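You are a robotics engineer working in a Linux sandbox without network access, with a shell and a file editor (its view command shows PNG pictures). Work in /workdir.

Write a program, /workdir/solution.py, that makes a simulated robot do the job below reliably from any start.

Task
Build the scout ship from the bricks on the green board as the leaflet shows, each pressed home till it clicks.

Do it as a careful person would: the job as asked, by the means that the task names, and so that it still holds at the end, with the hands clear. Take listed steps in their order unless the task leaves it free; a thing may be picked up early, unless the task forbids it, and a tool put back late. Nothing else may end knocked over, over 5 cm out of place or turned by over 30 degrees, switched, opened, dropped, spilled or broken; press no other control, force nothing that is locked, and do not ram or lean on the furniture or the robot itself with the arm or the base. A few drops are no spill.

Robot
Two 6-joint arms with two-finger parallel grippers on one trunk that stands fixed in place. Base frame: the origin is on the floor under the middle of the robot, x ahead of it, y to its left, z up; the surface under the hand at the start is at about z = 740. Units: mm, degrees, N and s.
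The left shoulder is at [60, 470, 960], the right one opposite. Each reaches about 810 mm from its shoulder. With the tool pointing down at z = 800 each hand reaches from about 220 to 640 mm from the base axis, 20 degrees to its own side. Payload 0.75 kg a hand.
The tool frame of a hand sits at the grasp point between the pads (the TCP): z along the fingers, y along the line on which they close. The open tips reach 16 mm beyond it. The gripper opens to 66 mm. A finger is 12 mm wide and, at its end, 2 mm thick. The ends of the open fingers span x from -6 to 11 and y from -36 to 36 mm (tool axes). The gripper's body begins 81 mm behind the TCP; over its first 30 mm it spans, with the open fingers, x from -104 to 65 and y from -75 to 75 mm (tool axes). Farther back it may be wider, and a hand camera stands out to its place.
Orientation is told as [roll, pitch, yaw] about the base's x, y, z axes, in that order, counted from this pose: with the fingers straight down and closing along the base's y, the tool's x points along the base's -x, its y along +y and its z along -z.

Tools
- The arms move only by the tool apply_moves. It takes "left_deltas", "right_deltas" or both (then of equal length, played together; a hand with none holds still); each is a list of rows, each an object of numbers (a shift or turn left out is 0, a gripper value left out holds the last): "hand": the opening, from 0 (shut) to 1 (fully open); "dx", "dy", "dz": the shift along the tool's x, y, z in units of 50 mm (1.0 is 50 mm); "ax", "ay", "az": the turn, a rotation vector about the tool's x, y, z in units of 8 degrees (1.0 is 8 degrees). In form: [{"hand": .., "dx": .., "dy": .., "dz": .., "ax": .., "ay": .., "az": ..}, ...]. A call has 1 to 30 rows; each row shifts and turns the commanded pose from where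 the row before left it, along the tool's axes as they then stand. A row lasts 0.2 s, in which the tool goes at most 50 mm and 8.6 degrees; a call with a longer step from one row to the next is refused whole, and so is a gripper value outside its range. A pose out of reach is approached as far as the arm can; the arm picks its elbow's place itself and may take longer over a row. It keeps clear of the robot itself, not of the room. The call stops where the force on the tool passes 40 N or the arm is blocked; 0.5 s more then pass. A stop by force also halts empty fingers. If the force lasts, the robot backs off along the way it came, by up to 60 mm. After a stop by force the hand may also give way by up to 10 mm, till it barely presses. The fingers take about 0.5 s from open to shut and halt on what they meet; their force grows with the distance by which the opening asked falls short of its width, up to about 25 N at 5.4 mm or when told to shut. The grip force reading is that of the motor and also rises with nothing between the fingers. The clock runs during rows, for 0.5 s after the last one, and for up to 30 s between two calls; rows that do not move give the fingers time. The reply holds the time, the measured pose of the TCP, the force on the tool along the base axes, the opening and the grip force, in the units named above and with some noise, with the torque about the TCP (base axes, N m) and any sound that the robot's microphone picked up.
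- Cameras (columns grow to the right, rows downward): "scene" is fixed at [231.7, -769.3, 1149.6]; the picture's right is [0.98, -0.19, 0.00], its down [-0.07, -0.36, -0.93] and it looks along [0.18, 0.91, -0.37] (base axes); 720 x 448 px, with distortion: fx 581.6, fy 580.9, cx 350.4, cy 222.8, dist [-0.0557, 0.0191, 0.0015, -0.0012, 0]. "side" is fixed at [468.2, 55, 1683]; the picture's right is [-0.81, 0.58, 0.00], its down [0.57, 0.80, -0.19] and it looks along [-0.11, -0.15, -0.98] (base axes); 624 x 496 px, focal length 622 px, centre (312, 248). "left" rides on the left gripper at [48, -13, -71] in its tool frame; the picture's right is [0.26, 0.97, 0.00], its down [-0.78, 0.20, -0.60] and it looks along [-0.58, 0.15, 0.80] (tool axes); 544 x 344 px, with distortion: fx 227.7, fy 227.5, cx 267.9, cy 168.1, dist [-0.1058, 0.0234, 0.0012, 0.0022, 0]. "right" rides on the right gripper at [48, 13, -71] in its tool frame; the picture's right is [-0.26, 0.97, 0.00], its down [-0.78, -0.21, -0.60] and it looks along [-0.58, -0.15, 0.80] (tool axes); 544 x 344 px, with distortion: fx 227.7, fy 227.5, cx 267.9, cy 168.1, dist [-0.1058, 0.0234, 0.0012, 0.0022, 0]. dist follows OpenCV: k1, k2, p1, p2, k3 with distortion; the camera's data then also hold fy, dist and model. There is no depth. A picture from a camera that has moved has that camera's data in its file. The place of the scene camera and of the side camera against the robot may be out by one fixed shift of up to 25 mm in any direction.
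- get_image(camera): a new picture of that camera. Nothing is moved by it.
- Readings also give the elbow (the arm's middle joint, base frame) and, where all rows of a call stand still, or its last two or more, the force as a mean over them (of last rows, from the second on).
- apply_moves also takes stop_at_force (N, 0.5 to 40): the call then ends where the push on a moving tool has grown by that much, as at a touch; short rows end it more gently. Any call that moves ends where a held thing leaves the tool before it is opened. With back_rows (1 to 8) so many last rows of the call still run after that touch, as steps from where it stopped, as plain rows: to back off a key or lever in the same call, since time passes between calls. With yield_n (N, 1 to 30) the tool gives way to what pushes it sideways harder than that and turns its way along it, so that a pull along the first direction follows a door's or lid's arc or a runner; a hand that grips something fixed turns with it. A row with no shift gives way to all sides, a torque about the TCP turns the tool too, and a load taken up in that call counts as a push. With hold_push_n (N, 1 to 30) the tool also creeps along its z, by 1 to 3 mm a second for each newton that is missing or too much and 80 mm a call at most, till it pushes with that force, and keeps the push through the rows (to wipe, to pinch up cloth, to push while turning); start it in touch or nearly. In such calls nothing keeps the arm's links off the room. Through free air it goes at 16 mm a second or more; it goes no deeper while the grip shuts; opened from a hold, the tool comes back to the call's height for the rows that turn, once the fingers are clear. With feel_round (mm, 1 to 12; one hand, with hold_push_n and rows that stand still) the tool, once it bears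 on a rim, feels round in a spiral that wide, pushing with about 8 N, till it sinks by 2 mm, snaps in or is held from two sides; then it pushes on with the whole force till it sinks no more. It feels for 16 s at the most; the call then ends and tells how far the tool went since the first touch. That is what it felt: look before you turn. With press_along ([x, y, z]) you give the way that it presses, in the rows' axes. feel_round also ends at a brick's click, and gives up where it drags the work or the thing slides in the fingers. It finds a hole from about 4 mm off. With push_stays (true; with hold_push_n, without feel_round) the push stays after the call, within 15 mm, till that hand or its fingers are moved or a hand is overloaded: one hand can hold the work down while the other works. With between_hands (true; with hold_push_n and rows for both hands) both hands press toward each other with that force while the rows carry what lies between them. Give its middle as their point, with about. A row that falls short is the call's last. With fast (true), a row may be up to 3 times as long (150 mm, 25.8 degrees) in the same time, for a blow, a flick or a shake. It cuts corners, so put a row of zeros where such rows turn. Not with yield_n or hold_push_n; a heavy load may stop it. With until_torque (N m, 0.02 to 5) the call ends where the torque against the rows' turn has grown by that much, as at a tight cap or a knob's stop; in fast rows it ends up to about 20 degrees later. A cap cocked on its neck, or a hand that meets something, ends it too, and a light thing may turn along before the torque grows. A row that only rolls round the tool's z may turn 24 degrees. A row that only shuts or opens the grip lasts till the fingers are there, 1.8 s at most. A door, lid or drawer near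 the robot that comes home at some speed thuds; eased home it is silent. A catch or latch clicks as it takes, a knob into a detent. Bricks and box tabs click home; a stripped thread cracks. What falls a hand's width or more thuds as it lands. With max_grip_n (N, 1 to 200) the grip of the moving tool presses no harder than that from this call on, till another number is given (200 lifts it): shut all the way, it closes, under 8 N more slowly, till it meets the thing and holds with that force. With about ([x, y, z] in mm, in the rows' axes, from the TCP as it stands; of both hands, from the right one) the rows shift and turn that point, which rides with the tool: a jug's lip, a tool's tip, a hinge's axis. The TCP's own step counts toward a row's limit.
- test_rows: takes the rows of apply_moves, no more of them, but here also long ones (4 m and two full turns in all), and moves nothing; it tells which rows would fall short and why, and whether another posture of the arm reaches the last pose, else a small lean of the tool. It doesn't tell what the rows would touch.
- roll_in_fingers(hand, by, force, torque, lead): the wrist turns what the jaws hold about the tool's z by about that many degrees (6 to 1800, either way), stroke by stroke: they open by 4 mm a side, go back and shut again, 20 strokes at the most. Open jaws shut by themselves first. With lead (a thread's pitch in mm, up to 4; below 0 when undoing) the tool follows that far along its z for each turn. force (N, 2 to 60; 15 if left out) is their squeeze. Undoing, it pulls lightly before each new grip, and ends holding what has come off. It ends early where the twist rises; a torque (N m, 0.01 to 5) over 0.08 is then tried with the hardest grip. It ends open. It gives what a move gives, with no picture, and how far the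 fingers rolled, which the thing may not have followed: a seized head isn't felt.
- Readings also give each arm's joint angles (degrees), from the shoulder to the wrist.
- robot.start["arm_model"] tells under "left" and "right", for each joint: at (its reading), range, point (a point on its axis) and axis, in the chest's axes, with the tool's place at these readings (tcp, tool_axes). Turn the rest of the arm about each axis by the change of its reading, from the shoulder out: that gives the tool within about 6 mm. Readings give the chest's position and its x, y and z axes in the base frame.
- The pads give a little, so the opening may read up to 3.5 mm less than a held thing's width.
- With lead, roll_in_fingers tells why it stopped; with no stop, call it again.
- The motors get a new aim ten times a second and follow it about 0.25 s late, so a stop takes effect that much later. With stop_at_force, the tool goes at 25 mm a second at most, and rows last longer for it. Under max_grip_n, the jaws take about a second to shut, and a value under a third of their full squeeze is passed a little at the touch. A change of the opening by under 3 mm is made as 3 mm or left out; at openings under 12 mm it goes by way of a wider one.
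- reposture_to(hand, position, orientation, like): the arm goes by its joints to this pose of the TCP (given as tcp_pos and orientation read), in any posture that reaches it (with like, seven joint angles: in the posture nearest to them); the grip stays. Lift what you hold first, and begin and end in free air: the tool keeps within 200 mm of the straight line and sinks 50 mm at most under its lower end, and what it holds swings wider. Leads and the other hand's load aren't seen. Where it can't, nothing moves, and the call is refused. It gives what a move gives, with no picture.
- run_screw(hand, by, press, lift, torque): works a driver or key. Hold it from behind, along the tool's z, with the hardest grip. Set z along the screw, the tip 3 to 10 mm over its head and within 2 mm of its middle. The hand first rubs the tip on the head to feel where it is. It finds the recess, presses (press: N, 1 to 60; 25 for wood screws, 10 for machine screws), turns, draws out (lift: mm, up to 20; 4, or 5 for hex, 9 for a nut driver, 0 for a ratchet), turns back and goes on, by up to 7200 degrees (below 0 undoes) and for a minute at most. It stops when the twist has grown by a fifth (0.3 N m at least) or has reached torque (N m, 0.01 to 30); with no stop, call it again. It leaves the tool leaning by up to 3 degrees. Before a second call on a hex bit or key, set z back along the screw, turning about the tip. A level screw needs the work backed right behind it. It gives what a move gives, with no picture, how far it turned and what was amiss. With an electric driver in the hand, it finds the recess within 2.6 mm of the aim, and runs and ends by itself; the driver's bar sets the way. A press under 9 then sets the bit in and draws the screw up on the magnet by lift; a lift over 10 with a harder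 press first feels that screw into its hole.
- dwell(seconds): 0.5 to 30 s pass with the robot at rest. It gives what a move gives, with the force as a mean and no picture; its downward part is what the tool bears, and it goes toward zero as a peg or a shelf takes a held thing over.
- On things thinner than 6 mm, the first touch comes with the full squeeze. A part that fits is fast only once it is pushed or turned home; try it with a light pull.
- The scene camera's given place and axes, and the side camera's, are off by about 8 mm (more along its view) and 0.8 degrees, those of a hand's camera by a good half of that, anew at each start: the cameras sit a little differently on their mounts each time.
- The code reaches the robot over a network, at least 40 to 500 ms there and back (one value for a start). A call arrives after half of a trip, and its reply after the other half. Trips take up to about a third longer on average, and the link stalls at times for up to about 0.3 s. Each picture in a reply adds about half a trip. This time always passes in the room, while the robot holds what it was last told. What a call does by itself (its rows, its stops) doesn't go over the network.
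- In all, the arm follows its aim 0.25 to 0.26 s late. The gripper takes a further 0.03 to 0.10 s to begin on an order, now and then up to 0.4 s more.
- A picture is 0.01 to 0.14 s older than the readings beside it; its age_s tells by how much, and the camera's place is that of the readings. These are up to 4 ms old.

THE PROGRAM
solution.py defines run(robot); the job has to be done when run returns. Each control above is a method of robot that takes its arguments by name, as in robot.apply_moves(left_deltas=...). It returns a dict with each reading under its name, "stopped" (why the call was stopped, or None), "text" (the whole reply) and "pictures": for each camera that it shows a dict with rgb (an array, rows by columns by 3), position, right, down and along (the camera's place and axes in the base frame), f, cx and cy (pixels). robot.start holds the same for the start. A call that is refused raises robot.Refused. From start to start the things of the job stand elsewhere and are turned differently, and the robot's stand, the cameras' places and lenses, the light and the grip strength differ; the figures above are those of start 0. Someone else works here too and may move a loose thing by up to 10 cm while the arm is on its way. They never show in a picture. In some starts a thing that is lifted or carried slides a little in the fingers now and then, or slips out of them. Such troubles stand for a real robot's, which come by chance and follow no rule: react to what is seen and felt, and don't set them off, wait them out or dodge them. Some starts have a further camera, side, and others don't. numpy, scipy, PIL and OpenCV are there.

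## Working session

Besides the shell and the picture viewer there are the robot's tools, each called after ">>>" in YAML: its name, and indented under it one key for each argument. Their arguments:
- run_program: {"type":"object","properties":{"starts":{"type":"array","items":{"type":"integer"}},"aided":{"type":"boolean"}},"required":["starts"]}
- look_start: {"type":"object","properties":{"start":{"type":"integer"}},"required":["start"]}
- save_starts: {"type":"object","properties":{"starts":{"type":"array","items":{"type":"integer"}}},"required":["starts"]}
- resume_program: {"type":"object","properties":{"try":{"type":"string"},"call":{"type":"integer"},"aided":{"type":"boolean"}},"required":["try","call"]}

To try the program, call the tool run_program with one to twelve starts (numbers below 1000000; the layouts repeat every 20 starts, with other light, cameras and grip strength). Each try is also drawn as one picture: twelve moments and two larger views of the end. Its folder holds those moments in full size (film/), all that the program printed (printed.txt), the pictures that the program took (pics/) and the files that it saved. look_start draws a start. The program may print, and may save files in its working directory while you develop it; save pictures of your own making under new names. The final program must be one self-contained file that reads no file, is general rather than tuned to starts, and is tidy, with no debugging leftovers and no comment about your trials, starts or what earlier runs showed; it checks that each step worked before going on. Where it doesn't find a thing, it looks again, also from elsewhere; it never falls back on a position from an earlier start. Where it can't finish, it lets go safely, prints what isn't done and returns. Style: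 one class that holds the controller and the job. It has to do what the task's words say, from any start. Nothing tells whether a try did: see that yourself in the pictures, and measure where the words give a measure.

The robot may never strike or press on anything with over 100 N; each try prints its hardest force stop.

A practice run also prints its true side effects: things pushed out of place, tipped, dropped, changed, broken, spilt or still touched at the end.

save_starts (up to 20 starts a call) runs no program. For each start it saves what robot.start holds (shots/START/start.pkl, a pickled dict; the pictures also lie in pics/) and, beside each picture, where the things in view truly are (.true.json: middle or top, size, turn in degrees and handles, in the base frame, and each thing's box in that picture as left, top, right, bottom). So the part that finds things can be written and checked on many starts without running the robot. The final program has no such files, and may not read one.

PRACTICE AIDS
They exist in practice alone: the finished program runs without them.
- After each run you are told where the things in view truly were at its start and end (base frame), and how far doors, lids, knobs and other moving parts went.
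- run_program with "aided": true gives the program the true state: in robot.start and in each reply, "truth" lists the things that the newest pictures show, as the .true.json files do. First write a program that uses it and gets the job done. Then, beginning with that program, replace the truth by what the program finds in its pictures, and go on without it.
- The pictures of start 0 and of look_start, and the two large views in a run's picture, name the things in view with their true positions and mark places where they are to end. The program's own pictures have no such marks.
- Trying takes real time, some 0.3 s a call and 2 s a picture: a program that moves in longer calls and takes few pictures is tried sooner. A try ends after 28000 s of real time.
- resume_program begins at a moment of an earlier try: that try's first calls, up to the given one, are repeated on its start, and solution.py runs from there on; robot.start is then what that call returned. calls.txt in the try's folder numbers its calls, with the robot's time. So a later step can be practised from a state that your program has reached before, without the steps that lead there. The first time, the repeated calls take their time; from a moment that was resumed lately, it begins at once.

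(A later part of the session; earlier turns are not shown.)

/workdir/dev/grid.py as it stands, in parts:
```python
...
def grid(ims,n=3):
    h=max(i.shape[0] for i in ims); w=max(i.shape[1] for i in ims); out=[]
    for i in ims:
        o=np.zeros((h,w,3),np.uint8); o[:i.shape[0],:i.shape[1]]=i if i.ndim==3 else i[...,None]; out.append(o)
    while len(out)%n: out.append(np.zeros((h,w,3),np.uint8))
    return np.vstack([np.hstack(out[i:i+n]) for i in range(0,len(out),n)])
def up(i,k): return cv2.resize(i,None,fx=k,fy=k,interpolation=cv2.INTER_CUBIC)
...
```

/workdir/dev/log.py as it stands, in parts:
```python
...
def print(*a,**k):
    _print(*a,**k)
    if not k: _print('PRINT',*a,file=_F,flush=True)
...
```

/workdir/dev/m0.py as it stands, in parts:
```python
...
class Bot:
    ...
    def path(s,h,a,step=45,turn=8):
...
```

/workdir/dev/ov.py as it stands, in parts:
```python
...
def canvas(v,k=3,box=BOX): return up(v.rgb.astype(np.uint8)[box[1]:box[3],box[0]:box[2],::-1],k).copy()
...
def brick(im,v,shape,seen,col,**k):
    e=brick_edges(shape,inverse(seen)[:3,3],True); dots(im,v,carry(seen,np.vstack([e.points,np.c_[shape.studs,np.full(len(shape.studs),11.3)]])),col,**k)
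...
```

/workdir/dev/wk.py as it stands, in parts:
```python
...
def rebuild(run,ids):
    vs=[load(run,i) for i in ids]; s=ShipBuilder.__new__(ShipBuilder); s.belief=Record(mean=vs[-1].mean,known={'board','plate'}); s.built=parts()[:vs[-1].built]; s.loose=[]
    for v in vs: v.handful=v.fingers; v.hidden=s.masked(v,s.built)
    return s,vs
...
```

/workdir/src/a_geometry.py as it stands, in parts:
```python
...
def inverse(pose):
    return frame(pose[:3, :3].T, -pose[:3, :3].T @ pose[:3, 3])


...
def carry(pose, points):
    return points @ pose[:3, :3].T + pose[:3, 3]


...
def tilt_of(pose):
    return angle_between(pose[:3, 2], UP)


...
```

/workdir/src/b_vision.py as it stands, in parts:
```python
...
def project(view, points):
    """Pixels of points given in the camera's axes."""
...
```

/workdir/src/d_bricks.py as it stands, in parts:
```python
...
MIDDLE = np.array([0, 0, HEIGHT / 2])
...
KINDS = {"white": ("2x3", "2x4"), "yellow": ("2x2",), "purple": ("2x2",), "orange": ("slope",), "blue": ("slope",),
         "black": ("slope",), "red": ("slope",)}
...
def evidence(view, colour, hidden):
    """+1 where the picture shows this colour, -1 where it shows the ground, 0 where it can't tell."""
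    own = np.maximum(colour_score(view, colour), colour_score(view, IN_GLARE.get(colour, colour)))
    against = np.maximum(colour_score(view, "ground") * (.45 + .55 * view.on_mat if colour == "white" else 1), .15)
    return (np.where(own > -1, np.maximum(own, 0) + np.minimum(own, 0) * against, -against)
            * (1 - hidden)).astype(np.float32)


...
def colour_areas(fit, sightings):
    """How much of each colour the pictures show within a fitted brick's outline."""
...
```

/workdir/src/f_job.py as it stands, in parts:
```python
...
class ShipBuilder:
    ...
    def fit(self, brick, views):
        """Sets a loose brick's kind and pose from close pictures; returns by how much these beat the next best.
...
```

View /workdir/runs/057_start142/film.png

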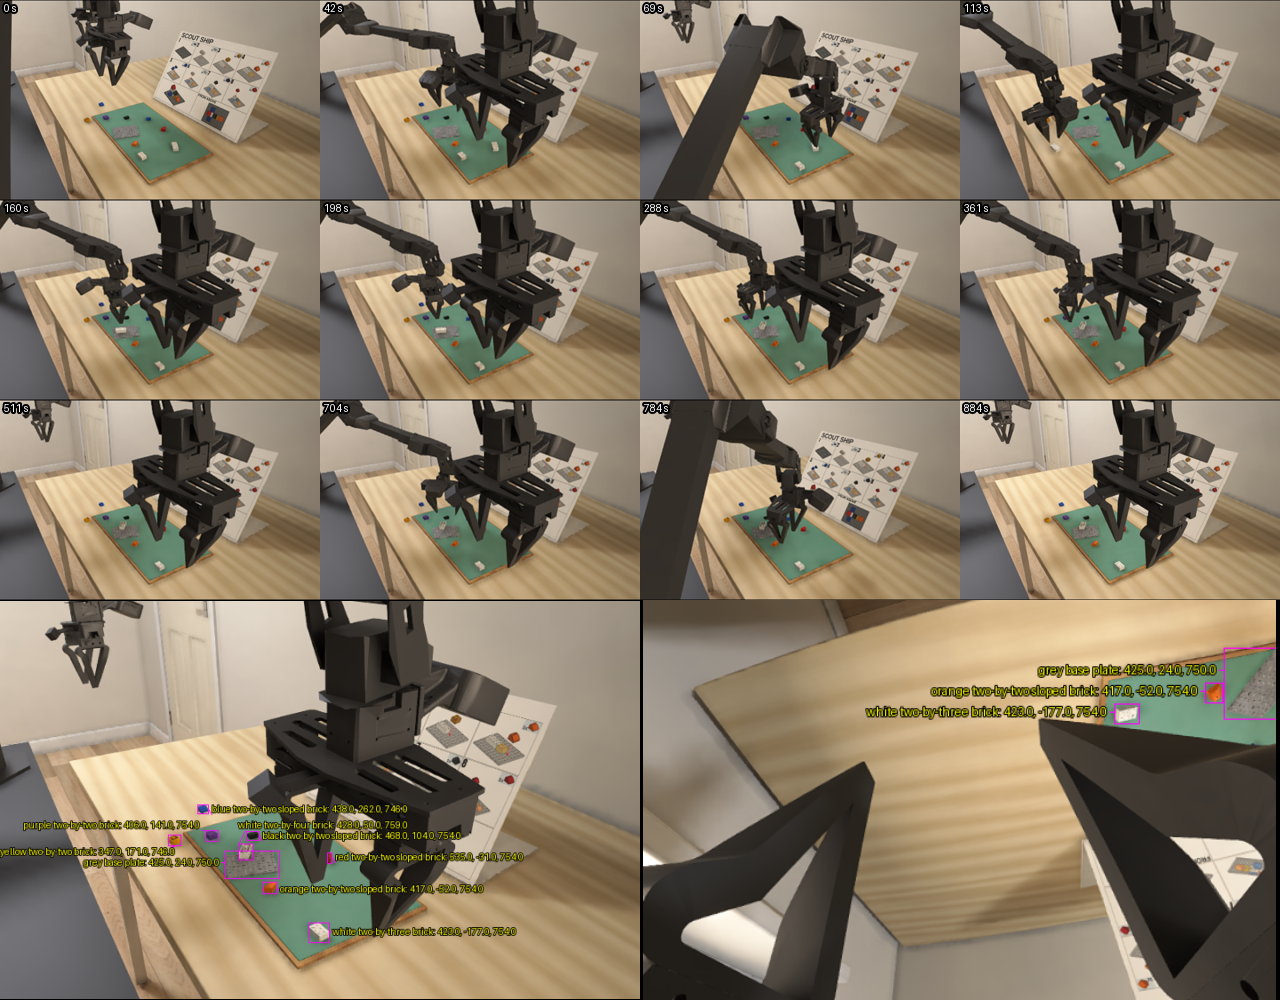

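```bash
cd /workdir && cat dev/raw.py; cat dev/wk.py | head -40; cat src/d_bricks.py | sed -n 95,330p
```

```text
"""raw.py run ids... : logged views, whole"""
import sys,glob,pickle,cv2; sys.path.insert(0,'dev')
from grid import *
ims=[]
for i in sys.argv[2:]:
    d=pickle.load(open(glob.glob(f'runs/{sys.argv[1]}')[0]+f'/v{int(i):03d}.pkl','rb')); im=d['rgb'][:,:,::-1].copy()
    cv2.putText(im,str(i),(4,16),0,.6,(0,255,255),2); ims.append(im)
cv2.imwrite('view/a.png',grid(ims,3 if len(ims)!=4 else 2))
"""wk.py pattern: refits every logged white inspection with both kinds"""
import sys,re,json; sys.path.insert(0,'dev')
from ov import *
from multiprocessing import Pool
def truth(layout):
    out={}
    for f in glob.glob(f'shots/{layout}/pics/*.true.json'):
        d=json.load(open(f)); d=d if isinstance(d,list) else d.get('things',d)
        for t in d:
            if t['name'].startswith('white'): out['2x4' if 'four' in t['name'] else '2x3']=np.array(t['centre'])
    return out
def cases(run):
    out=[];views=[];k=-1;group=None;last=None
    for l in open(f'runs/{run}/o.txt'):
        if l.startswith('====='): k+=1
        if l.startswith('  view'): views.append(int(l.split()[1]))
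        if l.startswith('  fit white') and 'None' not in l:
            c=np.array(re.findall(r'\[([^\]]*)\]',l)[0].split(),float)
            if out and np.linalg.norm((out[-1][2]-c)[:2])<12 and views[-1]==out[-1][1][-1]+1 and len(out[-1][1])<4: out.append((run,out[-1][1]+[views[-1]],c,k))
            else: out.append((run,views[-2:],c,k))
    return out
def rebuild(run,ids):
    vs=[load(run,i) for i in ids]; s=ShipBuilder.__new__(ShipBuilder); s.belief=Record(mean=vs[-1].mean,known={'board','plate'}); s.built=parts()[:vs[-1].built]; s.loose=[]
    for v in vs: v.handful=v.fingers; v.hidden=s.masked(v,s.built)
    return s,vs
def one(case):
    run,ids,c,k=case; s,vs=rebuild(run,ids); T=truth(int(run.split('start')[1])%20)
    kind=min(T,key=lambda n:np.linalg.norm((T[n]-c)[:2])); d=np.linalg.norm((T[kind]-c)[:2])
    if k>0: kind='2x3'
    elif d>14: kind='?'
    r={}
    for n in('2x3','2x4'):
        b=Record(colour='white',centre=c,pose=None,shape=None,kinds=[n]); keep=[]
        import ov; fb=ov.fit_brick
        def spy(*a): f=fb(*a); keep.extend(f); return f
        ov.fit_brick=spy; s.fit(b,vs); ov.fit_brick=fb
        r[n]=max(keep,key=lambda f:f.score) if keep else None
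    if r['2x3'] is None: return f'{run} {ids} none'
    rim=box_distance(carry(inverse(s.slab('board')),c),BOARD_HALF)
    f=r['2x3' if kind!='2x4' else '2x4']
    share = np.clip(-(top * span).sum(-1) / np.maximum((span * span).sum(-1), 1e-9), 0, 1)
    return ((np.linalg.norm(top + share[..., None] * span, axis=-1) < radius).any(1),
            (np.linalg.norm(top, axis=-1) < radius).any(1) & (eye[2] > HEIGHT))


def brick_edges(shape, eye, creases):
    """Samples on a brick's outline as seen from `eye`, with or without the creases inside it."""
    facing = (shape.normals @ eye > shape.offsets)[shape.faces]
    outline = facing[:, 0] != facing[:, 1]
    keep = (facing.any(1) if creases else outline) & ~through_studs(shape, eye, unit(shape.points - eye))[0]
    lines = unit(shape.rims - eye)
    proud = (cast(shape, eye, lines)[0] < 0) & ~through_studs(shape, eye, lines, STUD_RADIUS - .1)[0] | \
        (cast(shape, eye, lines)[0] < 0) & (shape.spokes @ (MIDDLE - eye) * (eye[2] - HEIGHT) > 0)
    return Record(points=np.vstack([shape.points[keep], shape.rims[proud]]),
                  along=np.vstack([unit(shape.spans[keep]), np.cross(UP, shape.spokes[proud])]),
                  outward=np.vstack([shape.normals[shape.faces[keep]].sum(1), shape.spokes[proud] + UP]),
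                  weight=np.r_[np.where(outline[keep], 1., .3), np.full(proud.sum(), .3)])


def patches(shape, eye, lines):
    """For sight lines: a number for each evenly lit part of the brick that they meet, -1 where they miss it."""
    face, points = cast(shape, eye, lines)
    part = face.copy()
    hollow = (face == 0) & (box_distance(points, shape.half - WALL) < 0)
    tube = np.linalg.norm(points[:, None, :2] - shape.tubes, axis=-1).min(1)
    part[hollow & (np.abs(tube - 2.83) > .45)] = HOLLOW
    studded, on_top = through_studs(shape, eye, lines)
    studded &= (face < 0) | (eye[2] > HEIGHT)
    part[studded] = np.where(on_top[studded], STUD_TOP, STUD_SIDE)
    return part


def make_sighting(view, colour, centre, radius):
    """The part of a picture round a point of the table, made ready for fitting a brick of this colour."""
    point = carry(inverse(view.pose), centre)
    pixel, size = project(view, point), view.focal[0] * radius / max(point[2], 40)
    low = np.clip(pixel - size, 0, view.rgb.shape[1::-1]).astype(int)
    high = np.clip(pixel + size + 1, 0, view.rgb.shape[1::-1]).astype(int)
    pixels = np.stack(np.meshgrid(*map(np.arange, low, high)), -1).reshape(-1, 2)
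    proof = evidence(view, colour, view.hidden)
    smooth = cv2.GaussianBlur(view.rgb, (0, 0), .5)
    at = pixels[:, 1], pixels[:, 0]
    return Record(view=view, camera=view.pose, evidence=proof, smooth=smooth, pixels=pixels, votes=proof[at],
                  lines=sight_lines(view, pixels.astype(float)) if len(pixels) else np.zeros((0, 3)),
                  tones=np.log(smooth[at] + 25), free=view.hidden[at] < .5, middle=pixel,
                  scale=view.focal[0] / max(point[2], 40))


def blob_pixel(sighting):
    """The middle of the largest and most central patch of the wanted colour, or None."""
    mask = np.zeros(sighting.evidence.shape, np.uint8)
    mask[sighting.pixels[:, 1], sighting.pixels[:, 0]] = sighting.votes > .3
    _, _, stats, middles = cv2.connectedComponentsWithStats(cv2.morphologyEx(mask, cv2.MORPH_OPEN, np.ones((3, 3))))
    areas = stats[1:, cv2.CC_STAT_AREA] / sighting.scale ** 2
    if not (areas > 40).any():
        return None
    away = np.linalg.norm(middles[1:] - sighting.middle, axis=1) / sighting.scale
    return middles[1 + np.argmax(areas * (areas > 40) / (100 + away ** 2))]


def attitudes(shape, flat):
    """Rotations that cover the ways a brick can rest on level ground, or else all the ways it can lean."""
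    if flat:
        ups = shape.rests
    else:
        rings = ((18, 8), (36, 12), (54, 16), (72, 16), (108, 16), (126, 16), (144, 12), (162, 8))
        ups = [about_z(360 * i / count) @ about_y(tilt)[:, 2] for tilt, count in rings
               for i in range(count // len(shape.alike))]
    leans = [Rotation.align_vectors(UP, up)[0].as_matrix() for up in ups]
    return np.array([about_z(heading) @ lean for lean in leans for heading in range(0, 360, 10 if flat else 15)])


def rough_poses(shape, sightings, centre, turns, count):
    """The likeliest unlike poses, out of these rotations, of a brick whose middle lies near `centre`."""
    score, pad = np.zeros(len(turns)), 110
    for sighting in sightings:
        view, to_camera = sighting.view, inverse(sighting.camera)
        middle = carry(to_camera, centre)
        flatten = (project(view, middle + to_camera[:3, :3].T) - project(view, middle)).T @ turns
        pixels, steps = (np.einsum("hij,kj->hki", flatten, v) for v in (shape.points - MIDDLE, shape.spans))
        facing = ((sighting.camera[:3, 3] - centre) @ turns @ shape.normals.T > shape.offsets - shape.normals @ MIDDLE)
        facing = facing[:, shape.faces]
        outline = facing[..., 0] != facing[..., 1]
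        normals = steps[..., ::-1] * [1, -1]
        normals *= np.sign((normals * pixels).sum(-1, keepdims=True))
        area = normals[..., 0] * outline
        swept = (normals * pixels).sum(-1, keepdims=True) * outline[..., None]
        pixels = pixels - (pixels * swept).sum(1, keepdims=True) / swept.sum(1, keepdims=True) / 1.5
        blob = blob_pixel(sighting)
        origin, size = tuple(map(float, project(view, middle) if blob is None else blob)), (2 * pad + 1,) * 2
        summed = cv2.getRectSubPix(sighting.evidence, size, origin).cumsum(1)
        summed -= summed[:, [pad]]
        ridges, slot = ridge_maps(cv2.getRectSubPix(sighting.smooth, size, origin), 6), ridge_slots(normals)
        length = np.linalg.norm(steps, axis=-1) * np.where(outline, 1, .5) * facing.any(-1)
        x, y = np.moveaxis(np.clip(np.round(pixels).astype(int), 12 - pad, pad - 12) + pad, -1, 0)
        slides = np.round(np.array([-1.6, -.8, 0, .8, 1.6]) * sighting.scale).astype(int)
        score += np.max([(summed[y + j, x + i] * area + 3 * (ridges[slot, y + j, x + i] - .3) * length).sum(1)
                         for i, j in product(slides, slides)], 0) / sighting.scale ** 2
    poses = []
    for best in np.argsort(-score):
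        pose = frame(turns[best], centre - turns[best] @ MIDDLE)
        if all(turn_between(shape, pose, other) > 28 for other in poses):
            poses.append(pose)
        if len(poses) == count:
            break
    return poses


def turn_between(shape, first, second):
    traces = [np.trace((first[:3, :3] @ about_z(angle)).T @ second[:3, :3]) for angle in shape.alike]
    return np.degrees(np.arccos(np.clip((max(traces) - 1) / 2, -1, 1)))


def brick_terms(shape, sighting, seen, reach):
    """Edge terms of a brick: from afar by its colour's outline, from near by all its edges."""
    close = reach <= 2
    edges = brick_edges(shape, inverse(seen)[:3, 3], close)
    image, least = (sighting.smooth, 9) if close else (sighting.evidence, .3)
    return edge_terms(sighting.view, image, seen, edges, reach, least, sighting.view.hidden)


def refine(shape, sightings, pose, prior=None, reaches=(7, 5, 4, 3, 2, 2, 1.5)):
    """The brick's pose that best fits the pictures, each trusted to a fraction of a mm and the last most.

    A prior is a pose and a matrix that weighs the step to it.
    """
    for reach in reaches:
        matrix, vector = np.diag(np.repeat([3., 12.], 3) ** -2.), np.zeros(6)
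        for sighting in sightings:
            terms = brick_terms(shape, sighting, inverse(sighting.camera) @ pose, reach)
            doubt = np.diag(np.repeat([.05 if sighting is sightings[-1] else .3, .2], 3) ** 2)
            soften = np.linalg.inv(np.eye(6) + terms.matrix @ doubt)
            matrix, vector = matrix + soften @ terms.matrix, vector + soften @ terms.vector
        if prior is not None:
            matrix, vector = matrix + prior[1], vector + prior[1] @ step_between(pose, prior[0])
        pose = pose @ moved(np.linalg.solve(matrix, vector))
    return pose


def likeness(shape, sighting, seen):
    """How well a brick at this pose explains a picture, in square mm of its outline."""
    eye = inverse(seen)[:3, 3]
    part = patches(shape, eye, sighting.lines @ seen[:3, :3])
    score, typical = np.where(part == HOLLOW, np.maximum(sighting.votes, .5), sighting.votes)[part >= 0].sum(), {}
    for number in np.unique(part[(part >= 0) & sighting.free]):
        tones = sighting.tones[(part == number) & sighting.free]
        typical[number] = np.median(tones, 0)
        uneven = np.square(tones - typical[number]).mean(1)
        score -= .7 * (uneven / (uneven + (.25 if number in (HOLLOW, STUD_SIDE) else .1) ** 2)).sum()
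        score -= .15 * len(tones) * (number in (HOLLOW, STUD_SIDE))
    if HOLLOW in typical and 0 in typical:
        score += (part == HOLLOW).sum() * np.clip((typical[0].max() - typical[HOLLOW].max() - .25) / .3, -.8, .2)
    edges = brick_edges(shape, eye, True)
    pixels, normals = edge_pixels(sighting.view, seen, edges)
    offsets, strength = strongest_step(sighting.smooth, pixels, normals, 1.5)
    support = strength / (strength + 12) * np.exp(-offsets ** 2) - .3
    support *= edges.weight * (sample(sighting.view.hidden, pixels[None], 1)[0] < .5)
    return score / sighting.scale ** 2 + 3 * support.sum()


def colour_areas(fit, sightings):
    """How much of each colour the pictures show within a fitted brick's outline."""
    areas = dict.fromkeys(KINDS, 0)
    for sighting in sightings:
        seen = inverse(sighting.camera) @ fit.pose
        face = cast(fit.shape, inverse(seen)[:3, 3], sighting.lines @ seen[:3, :3])[0]
        columns, rows = sighting.pixels[(face >= 0) & sighting.free].T
        for colour in KINDS:
            areas[colour] += (colour_score(sighting.view, colour)[rows, columns] > .3).sum()
    return areas


def resting(shape, pose, level):
    """The pose lowered onto level ground, with a weight that leaves it free only to slide and turn there."""
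    pose = shifted(z=level - carry(pose, shape.hull)[:, 2].min()) @ pose
    up = np.outer(pose[2, :3], pose[2, :3])
    weight = np.zeros((6, 6))
    weight[:3, :3], weight[3:, 3:] = up / .4 ** 2, (np.eye(3) - up) / .3 ** 2
    return pose, weight


def fit_brick(shape, sightings, centre, levels, may_lean):
    """Poses that a brick near `centre` may have, flat on one of the levels or leaning, with their scores."""
    def starts(flat, count):
        poses = rough_poses(shape, sightings, centre, attitudes(shape, flat), count)
        return poses if shape.sloped else poses + [pose @ frame(about_x(180), 2 * MIDDLE) for pose in poses]

    def rated(pose, cost, flat):
        score = np.mean([likeness(shape, sighting, inverse(sighting.camera) @ pose) for sighting in sightings])
        return Record(shape=shape, pose=pose, score=score - cost, flat=flat)

    fits = []
    for pose, level in product(starts(True, 8), levels):
        prior = resting(shape, pose, level)
        fits.append(rated(refine(shape, sightings, prior[0], prior), 0, True))
    for pose in starts(False, 8 if may_lean else 3):
        pose = refine(shape, sightings, pose)
        sunk = max(min(levels) - 1.5 - carry(pose, shape.hull)[:, 2].min(), 0)
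        if min(angle_between(pose[2, :3], about_z(angle) @ up) for up in shape.rests for angle in shape.alike) > 6:
            fits.append(rated(pose, (8 if may_lean else 30) + 6 * sunk, False))
    return fits


def crossing(sightings, level):
    """The point that the colour blobs of the pictures show, near this height; None if there is no blob."""
    matrix, vector, count = np.diag([1e-6, 1e-6, .02]), np.array([0, 0, .02 * level]), 0
    for sighting in sightings:
        pixel = blob_pixel(sighting)
        if pixel is not None:
            line = sighting.camera[:3, :3] @ sight_lines(sighting.view, pixel)
            across = np.eye(3) - np.outer(line, line)
            matrix, vector, count = matrix + across, vector + across @ sighting.camera[:3, 3], count + 1
    return np.linalg.solve(matrix, vector) if count else None


def colour_blobs(view, colour):
    """Points just above the board where a picture shows a crisp, brick-sized patch of this colour."""
    mask, square = ((colour_score(view, colour) > .3) & (view.hidden < .5)).astype(np.uint8), np.ones((3, 3))
    count, labels, stats, middles = cv2.connectedComponentsWithStats(cv2.morphologyEx(mask, cv2.MORPH_OPEN, square))
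    centres = []
    for number in range(1, count):
        *_, width, height, area = stats[number]
        line = sight_lines(view, middles[number])
        sight = view.pose[:3, :3] @ line
        distance = (BOARD_TOP + 4 - view.pose[2, 3]) / min(sight[2], -.35)
        size = area * (distance * line[2] / view.focal[0]) ** 2 * line[2]
        least, most = (110, 950) if colour == "white" else (70, 520)
        if sight[2] < -.35 and least < size < most and max(width, height) ** 2 < 5 * area:
            border = cv2.morphologyEx((labels == number).astype(np.uint8), cv2.MORPH_GRADIENT, square) > view.hidden
            if colour not in COLOURLESS or np.median(view.ridges[:, border].max(0)) > .55:
                centres.append(view.pose[:3, 3] + distance * sight)
    return centres


def in_plain_view(view, point, within):
    """Whether a brick at this point would show whole in a picture, and near enough."""
```

```bash
cd /workdir && python3 dev/raw.py 057_start142 28 29 33 34 40 41; cat dev/ov.py | head -30; grep -n "def colour_score" -A34 src/b_vision.py; grep -n "def evidence" -A12 src/*.py; grep -n "def map_ground" -A22 src/*.py
```

```text
"""ov.py run ids... : logged views with the believed held brick (magenta), ship (cyan) and plate studs (yellow)"""
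import sys,glob,pickle; sys.path.insert(0,'dev')
from grid import *
for n in sorted(glob.glob('src/*.py')): exec(compile(open(n).read(),n,'exec'))
np.set_printoptions(precision=2,suppress=True,linewidth=220)
def parts(): return [make_part(k) for k in range(8)]
def load(run,i):
    d=pickle.load(open(glob.glob(f'runs/{run}')[0]+f'/v{int(i):03d}.pkl','rb')); v=Record(**d); v.rgb=v.rgb.astype(np.float32)
    balance(v,v.mat); v.hidden=v.fingers=finger_mask(v,v.mount)
    map_ground(v,slab_pose(v.mean,'board'),slab_pose(v.mean,'plate'))
    return v
BOX=(185,55,355,195)
def canvas(v,k=3,box=BOX): return up(v.rgb.astype(np.uint8)[box[1]:box[3],box[0]:box[2],::-1],k).copy()
def dots(im,v,pts,col,k=3,box=BOX,r=1):
    for p in project(v,pts): cv2.circle(im,tuple(np.round(np.clip((p-box[:2]+.5)*k-.5,-999,9999)).astype(int)),r,col,-1)
def brick(im,v,shape,seen,col,**k):
    e=brick_edges(shape,inverse(seen)[:3,3],True); dots(im,v,carry(seen,np.vstack([e.points,np.c_[shape.studs,np.full(len(shape.studs),11.3)]])),col,**k)
if __name__=='__main__':
    ims=[]
    for i in sys.argv[2:]:
        v=load(sys.argv[1],i); im=canvas(v); C=inverse(v.pose)@slab_pose(v.mean,'plate')
        if v.held: brick(im,v,SHAPES[v.held[1]],inverse(v.mount)@v.held[2],(255,0,255))
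        for p in parts()[:v.built]: brick(im,v,p.shape,C@p.seat,(255,255,0))
        dots(im,v,carry(C,np.array([[x,y,1.7] for x in range(-36,37,8) for y in range(-28,29,8)])),(0,255,255))
        cv2.putText(im,str(i),(4,16),0,.6,(0,255,255),2); ims.append(im)
    cv2.imwrite('view/a.png',grid(ims,3 if len(ims)!=4 else 2))
src/d_bricks.py:71:def evidence(view, colour, hidden):
src/d_bricks.py-72-    """+1 where the picture shows this colour, -1 where it shows the ground, 0 where it can't tell."""
src/d_bricks.py-73-    own = np.maximum(colour_score(view, colour), colour_score(view, IN_GLARE.get(colour, colour)))
src/d_bricks.py-74-    against = np.maximum(colour_score(view, "ground") * (.45 + .55 * view.on_mat if colour == "white" else 1), .15)
src/d_bricks.py-75-    return (np.where(own > -1, np.maximum(own, 0) + np.minimum(own, 0) * against, -against)
src/d_bricks.py-76-            * (1 - hidden)).astype(np.float32)
src/d_bricks.py-77-
src/d_bricks.py-78-
src/d_bricks.py-79-def cast(shape, eye, lines):
src/d_bricks.py-80-    """For sight lines from `eye` (brick frame): the face that each meets (-1: none) and where."""
src/d_bricks.py-81-    closing = lines @ shape.normals.T
src/d_bricks.py-82-    closing[np.abs(closing) < 1e-9] = 1e-9
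src/d_bricks.py-83-    reach = (shape.offsets - shape.normals @ eye) / closing
src/c_belief.py:116:def map_ground(view, board, plate):
src/c_belief.py-117-    """Adds where a picture shows the mat and the plate, how bright the plate is and how warm the table's colour."""
src/c_belief.py-118-    view.on_mat, view.on_plate, on_table = np.zeros((3, *view.bright.shape), np.float32)
src/c_belief.py-119-    paint_slab(view.on_plate, view, inverse(view.pose) @ plate, PLATE_HALF + 3)
src/c_belief.py-120-    paint_slab(view.on_mat, view, inverse(view.pose) @ board, MAT_HALF - 1)
src/c_belief.py-121-    paint_slab(on_table, view, inverse(view.pose) @ board @ shifted(y=-40), BOARD_HALF + [100, 40])
src/c_belief.py-122-    paint_slab(on_table, view, inverse(view.pose) @ board, BOARD_HALF + 8, 0)
src/c_belief.py-123-    view.on_mat *= 1 - view.on_plate
src/c_belief.py-124-    bare = view.bright[(view.on_plate > view.hidden) & (view.green < .15)]
src/c_belief.py-125-    view.plate_bright = np.median(bare) + .25 if len(bare) else 0
src/c_belief.py-126-    warmth = (view.red - view.blue)[(on_table > view.hidden) & ~view.glaring]
src/c_belief.py-127-    view.table_warmth = np.clip(np.median(warmth), .22, .38) if len(warmth) > 500 else .3
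src/c_belief.py-128-
src/c_belief.py-129-
src/c_belief.py-130-def ground_grid(centre, half, cell, level):
src/c_belief.py-131-    xs, ys = (np.arange(-h, h + .1, cell) + c for c, h in zip(centre, half))
src/c_belief.py-132-    return np.stack(np.broadcast_arrays(xs[None, :], ys[:, None], level), -1)
src/c_belief.py-133-
src/c_belief.py-134-
src/c_belief.py-135-def on_ground(belief, view, image, grid):
src/c_belief.py-136-    """A picture's map laid out on points of the table, and where the picture shows these."""
src/c_belief.py-137-    points = carry(inverse(camera_pose(belief, view)), grid)
src/c_belief.py-138-    pixels = project(view, points)
```

View /workdir/view/a.png

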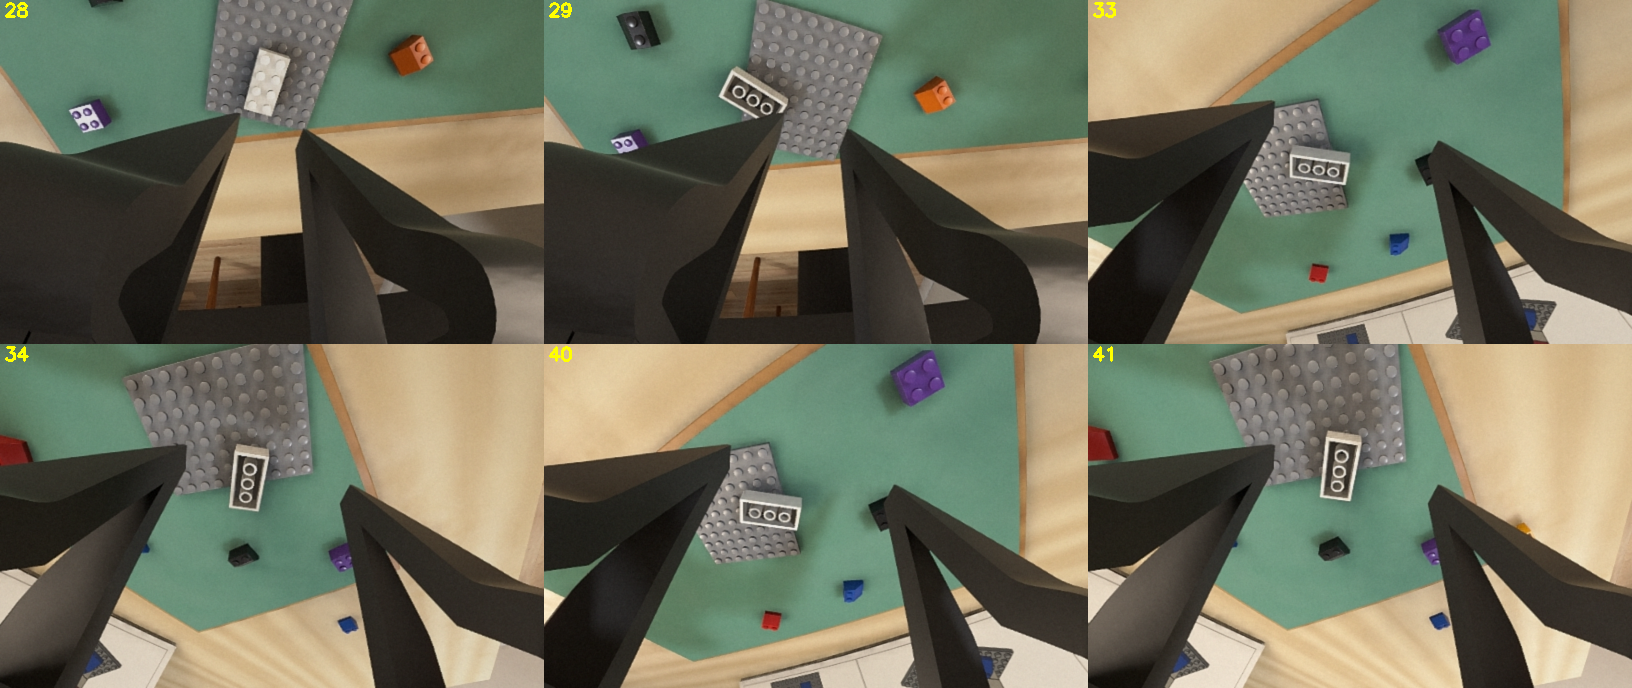

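```bash
cd /workdir && sed -n 1,70p src/d_bricks.py | grep -n "def colour_score" -A36; cat > dev/f1.py <<'E'
import sys; sys.path.insert(0,'dev')
import ov
from ov import *
from wk import rebuild
def refit(run,ids,colour,c,kinds=None,show=True):
    s,vs=rebuild(run,ids); keep=[]; sg=[]
    b=Record(colour=colour,centre=np.array(c,float),pose=None,shape=None,kinds=kinds or KINDS[colour])
    fb=ov.fit_brick
    def spy(*a): f=fb(*a); keep.extend(f); sg[:]=[a[1:]]; return f
    ov.fit_brick=spy; r=s.fit(b,vs); ov.fit_brick=fb
    print(run,ids,'->',r)
    if sg: print('  centre',sg[0][1],'levels',sg[0][2],sg[0][3])
    for f in sorted(keep,key=lambda f:-f.score)[:4]: print('  ',f.shape.kind,round(f.score),f.flat,round(tilt_of(f.pose)),carry(f.pose,MIDDLE),colour_areas(f,sg[0][0]))
    ims=[]
    for v in vs:
        p=project(v,carry(inverse(v.pose),np.array(c,float))).astype(int); box=np.clip([p[0]-70,p[1]-60,p[0]+70,p[1]+60],0,999)
        im=canvas(v,3,box)
        if keep: f=max(keep,key=lambda f:f.score); brick(im,v,f.shape,inverse(v.pose)@f.pose,(255,0,255),box=box)
        e=evidence(v,colour,v.hidden)[box[1]:box[3],box[0]:box[2]]
        ims+= [im,up(np.dstack([(e*127+128).astype(np.uint8)]*3),3)]
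    return ims
if __name__=='__main__':
    ims=refit('057_start142',[33,34],'white',[438.25,61.31,752])+refit('057_start142',[40,41],'white',[438.25,56.6,752])
    cv2.imwrite('view/a.png',grid(ims,4))
E
python3 dev/f1.py
```

```text
46:def colour_score(view, colour):
47-    """Above 0 where a pixel has this colour; it is sure from 1 on."""
48-    red, blue, bright = view.red, view.blue, view.bright
49-    margins = {
50-        "red": lambda: [(red - .45) / .1, (.25 - blue) / .1, (blue + .1 + .22 * red) / .07],
51-        "orange": lambda: [(red - .32 + .12 * blue) / .05, (-blue - .1 - .25 * red) / .07],
52-        "yellow": lambda: [(-blue - .6) / .1, (.32 - .12 * blue - red) / .05],
53-        "blue": lambda: [(blue - .15) / .1, (blue - red - .4) / .1, (-.03 - red) / .1],
54-        "purple": lambda: [(blue - .2) / .1, (red + .01) / .07],
55-        "white": lambda: [(view.table_warmth - .12 + .1 * view.on_mat - red + blue) / .06, (.15 - blue) / .05,
56-                          (.14 - view.green) / .05, (.2 - red) / .05, np.where(view.glaring, (blue + .1) / .05, 1),
57-                          (bright - np.where(view.on_plate, view.plate_bright, -.7)) / .15, 1 - 2 * view.washed],
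58-        "black": lambda: [(-.7 - bright) / .25, (.35 - np.abs(blue)) / .1, (.35 - red) / .1,
59-                          np.maximum((.2 - view.green) / .07, (-.95 - bright) / .2)],
60-        "reddish": lambda: [np.maximum(red - .36, red + blue - .06) / .06, (red - .12) / .05, (.2 - blue) / .1],
61-        "yellowish": lambda: [(-blue - np.where(view.on_mat, .3, .53)) / .07, (.6 - red) / .1],
62-        "bluish": lambda: [(blue - .08 - .12 * view.on_plate) / .07, (.1 - red) / .1],
63-        "sheen": lambda: [view.on_mat * 2 - 1, (.13 - view.green) / .05, (.35 - np.abs(blue)) / .1, (.4 - red) / .1,
64-                          (.15 - bright) / .1],
65-        "ground": lambda: [np.maximum(np.minimum((view.green - .17) / .05, (.02 - blue) / .07),
66-                                      np.min([(-blue - .14) / .05, (blue + .62) / .1, (.44 - red) / .07], 0))],
67-    }
68-    return np.clip(np.min(margins[colour](), 0), -1, 1)
69-
70-
057_start142 [33, 34] -> None
  centre [441.74  58.72 750.67] levels [748.0] True
   2x3 -59 True 90 [439.75  58.37 759.93] {'white': np.int64(914), 'yellow': np.int64(0), 'purple': np.int64(0), 'orange': np.int64(0), 'blue': np.int64(0), 'black': np.int64(168), 'red': np.int64(0)}
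   2x3 -59 True 90 [439.75  58.37 759.93] {'white': np.int64(914), 'yellow': np.int64(0), 'purple': np.int64(0), 'orange': np.int64(0), 'blue': np.int64(0), 'black': np.int64(168), 'red': np.int64(0)}
   2x3 -65 True 90 [440.53  58.06 759.91] {'white': np.int64(948), 'yellow': np.int64(0), 'purple': np.int64(0), 'orange': np.int64(0), 'blue': np.int64(0), 'black': np.int64(159), 'red': np.int64(0)}
   2x3 -65 True 90 [440.53  58.06 759.91] {'white': np.int64(948), 'yellow': np.int64(0), 'purple': np.int64(0), 'orange': np.int64(0), 'blue': np.int64(0), 'black': np.int64(159), 'red': np.int64(0)}
057_start142 [40, 41] -> None
  centre [441.65  58.65 750.07] levels [748.0] True
   2x3 -36 True 90 [439.96  57.33 759.92] {'white': np.int64(940), 'yellow': np.int64(0), 'purple': np.int64(0), 'orange': np.int64(0), 'blue': np.int64(0), 'black': np.int64(199), 'red': np.int64(0)}
   2x3 -36 True 90 [439.96  57.33 759.92] {'white': np.int64(940), 'yellow': np.int64(0), 'purple': np.int64(0), 'orange': np.int64(0), 'blue': np.int64(0), 'black': np.int64(199), 'red': np.int64(0)}
   2x3 -55 True 90 [439.85  58.05 759.91] {'white': np.int64(927), 'yellow': np.int64(0), 'purple': np.int64(0), 'orange': np.int64(0), 'blue': np.int64(0), 'black': np.int64(194), 'red': np.int64(0)}
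   2x3 -55 True 90 [439.85  58.05 759.91] {'white': np.int64(927), 'yellow': np.int64(0), 'purple': np.int64(0), 'orange': np.int64(0), 'blue': np.int64(0), 'black': np.int64(194), 'red': np.int64(0)}
```

View /workdir/view/a.png

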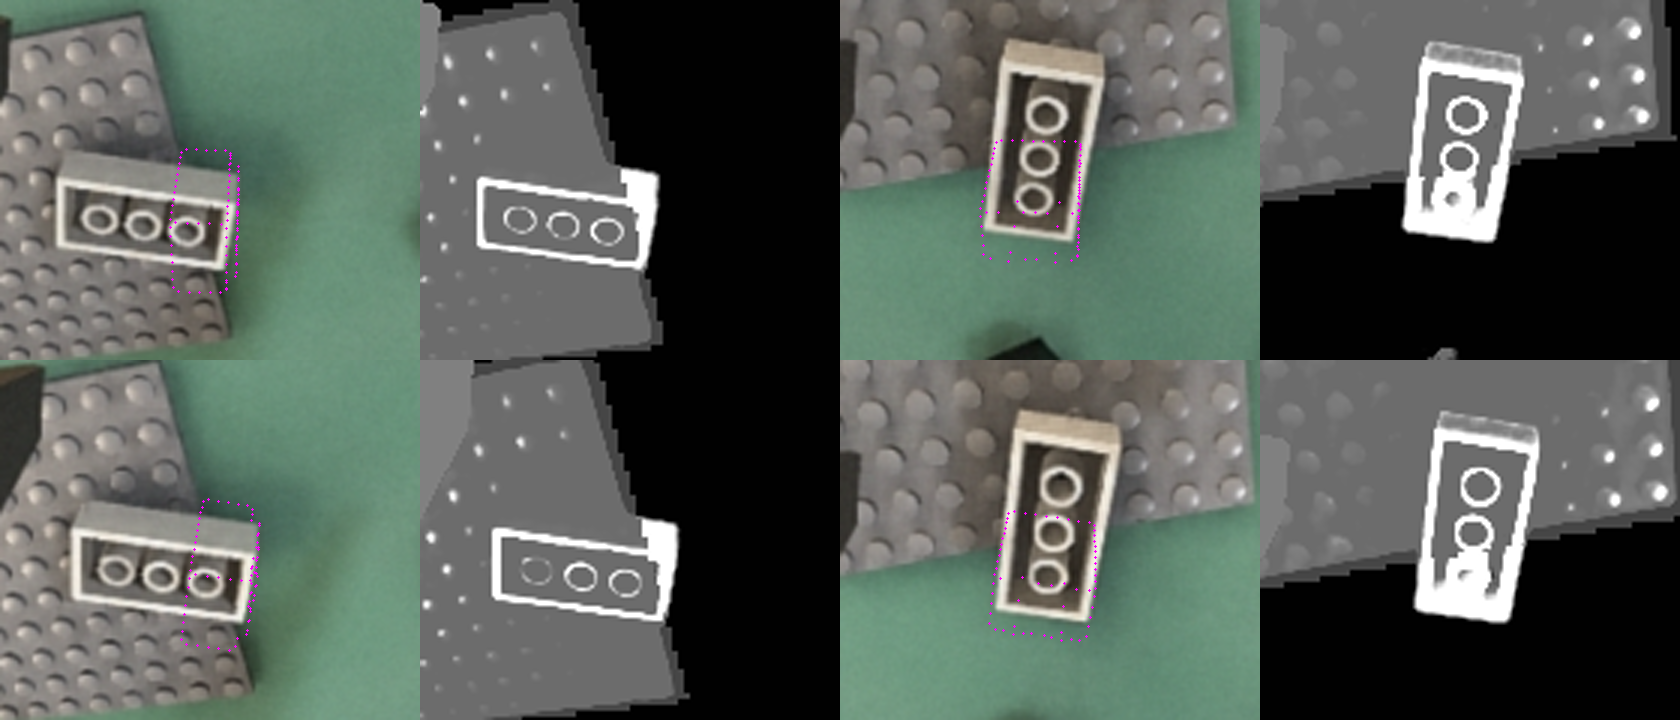

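```bash
cd /workdir && grep -n "def pressings" -A14 src/*.py; awk '/===== blue/{c++} c==2' runs/057_start148/o.txt | cut -c1-200 | grep -v "\^\^" | head -42
```

```text
src/e_room.py:108:def pressings(shape, axes):
src/e_room.py-109-    """Openings and poses (brick frame) for pressing a brick home with a tool at this attitude: first with a
src/e_room.py-110-    fingertip on each row of studs, then with shut fingers toward one corner after the other."""
src/e_room.py-111-    columns = shape.studs[:, 0]
src/e_room.py-112-    low_edge = np.array([-4.8 * np.sign(axes[2, 0]) * (abs(axes[2, 0]) > .07), 0, 0])
src/e_room.py-113-    toward = np.sign((axes @ low_edge)[0])
src/e_room.py-114-    rear, front = columns.min(), columns.max()
src/e_room.py-115-    for opening, x, y in ((6, columns.mean(), 0), (0, rear, 2.6), (0, front, -2.6), (0, rear, -2.6), (0, front, 2.6)):
src/e_room.py-116-        x = columns[np.abs(columns - x - toward).argmin()] + .8 * toward if toward else max(x, 6 - shape.half[0])
src/e_room.py-117-        yield opening, frame(axes, [x, y, HEIGHT + STUD_HEIGHT] - axes @ (PAD + low_edge))
src/e_room.py-118-
src/e_room.py-119-
src/e_room.py-120-def topple(shape, axes):
src/e_room.py-121-    """For a brick let go at this attitude, free to roll about y: the angle it falls through, and its lead on
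src/e_room.py-122-    the attitude from which it would fall the other way."""
===== blue [-16. -16.   0.] t=405
  view 57 t=413 l {'b': (112, 113), 'p': (0, 8)} [ 385.4  -109.57  -90.03  334.03 -114.19   91.32] 5
  view 58 t=416 l {'b': (14, 15), 'p': (0, 0)} [ 385.38 -109.56  -90.03  334.   -114.17   91.32] 5
  fit blue [307.47 161.18 744.97] (71, True, 0, 71, 'slope', 999)
TAKE t=416 blue left cost 11 open 30 tooltilt 0 q [ -51.   31.  110.   -1.   41. -124.] want [ -3.05   0.   -18.7    0.    -0.01   0.  ]
  view 59 t=420 l {'b': (0, 0), 'p': (0, 2)} [ 385.38 -109.56  -90.03  334.   -114.17   91.32] 5
    close goal z 742.91
    t=431 ['stopped in row 3 (left hand): the force on the tool passed its limit at 41 N (the readings are from after the stop); the commanded pose is now the measured one']
PRINT blue brick: the left hand was stopped on its way
RECOVER t=431
  view 60 t=434 l {'b': (0, 0), 'p': (0, 1)} [ 385.38 -109.56  -90.03  334.   -114.17   91.32] 5
  view 61 t=438 l {'b': (75, 78), 'p': (0, 0)} [ 385.42 -109.53  -90.04  334.04 -114.16   91.31] 5
  fit blue [308.74 161.01 744.85] (65, True, 0, 71, 'slope', 999)
TAKE t=438 blue left cost 12 open 30 tooltilt 0 q [ -50.   31.  110.   -1.   41. -125.] want [ -3.05   0.   -18.7    0.    -0.03   0.  ]
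  view 62 t=444 l {'b': (0, 1), 'p': (0, 1)} [ 385.42 -109.53  -90.04  334.04 -114.16   91.31] 5
    close goal z 742.78
    t=454 ['stopped in row 3 (left hand): the force on the tool passed its limit at 42 N (the readings are from after the stop); the commanded pose is now the measured one']
PRINT blue brick: the left hand was stopped on its way
RECOVER t=454
  view 63 t=458 l {'b': (4, 4), 'p': (0, 0)} [ 385.43 -109.57  -90.04  334.04 -114.16   91.31] 5
  view 64 t=461 l {'b': (51, 53), 'p': (0, 0)} [ 385.5  -109.56  -90.06  334.1  -114.16   91.3 ] 5
  fit blue [308.55 161.27 744.78] (71, True, 0, 72, 'slope', 999)
PRINT blue brick: it can't be gripped where it lies
RECOVER t=461
  view 65 t=465 l {'b': (76, 82), 'p': (0, 0)} [ 385.54 -109.56  -90.06  334.14 -114.13   91.29] 5
  view 66 t=470 l {'b': (29, 29), 'p': (40, 40)} [ 385.61 -109.85  -90.06  334.23 -113.84   91.44] 5
  view 67 t=471 l {'b': (24, 24), 'p': (0, 0)} [ 385.62 -109.8   -90.07  334.24 -113.82   91.45] 5
  view 68 t=475 l {'b': (185, 185), 'p': (77, 82)} [ 385.94 -109.74  -90.12  334.16 -113.91   91.56] 5
  fit blue [308.67 160.66 744.98] (73, True, 0, 71, 'slope', 999)
TAKE t=475 blue left cost 14 open 30 tooltilt 0 q [ -50.   31.  110.   -1.   41. -124.] want [ -3.05   0.   -18.7    0.     0.     0.  ]
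  view 69 t=481 l {'b': (0, 1), 'p': (0, 1)} [ 385.94 -109.74  -90.12  334.16 -113.91   91.56] 5
    close goal z 742.9
    t=494 ['stopped in row 3 (left hand): the force on the tool passed its limit at 45 N (the readings are from after the stop); the commanded pose is now the measured one']
PRINT blue brick: the left hand was stopped on its way
RECOVER t=494
  view 70 t=498 l {'b': (0, 0), 'p': (0, 0)} [ 385.94 -109.74  -90.12  334.16 -113.91   91.56] 5
  view 71 t=501 l {'b': (49, 52), 'p': (0, 0)} [ 385.98 -109.73  -90.12  334.19 -113.91   91.55] 5
  fit blue [308.52 161.2  744.83] (81, True, 0, 72, 'slope', 999)
TAKE t=501 blue left cost 13 open 30 tooltilt 0 q [ -50.   31.  110.   -1.   41. -125.] want [ -3.05   0.   -18.7    0.    -0.06   0.  ]
  view 72 t=506 l {'b': (0, 1), 'p': (0, 1)} [ 385.98 -109.73  -90.12  334.19 -113.91   91.55] 5
    close goal z 742.78
    t=518 ['stopped in row 3 (left hand): the force on the tool passed its limit at 43 N (the readings are from after the stop); the commanded pose is now the measured one']
```

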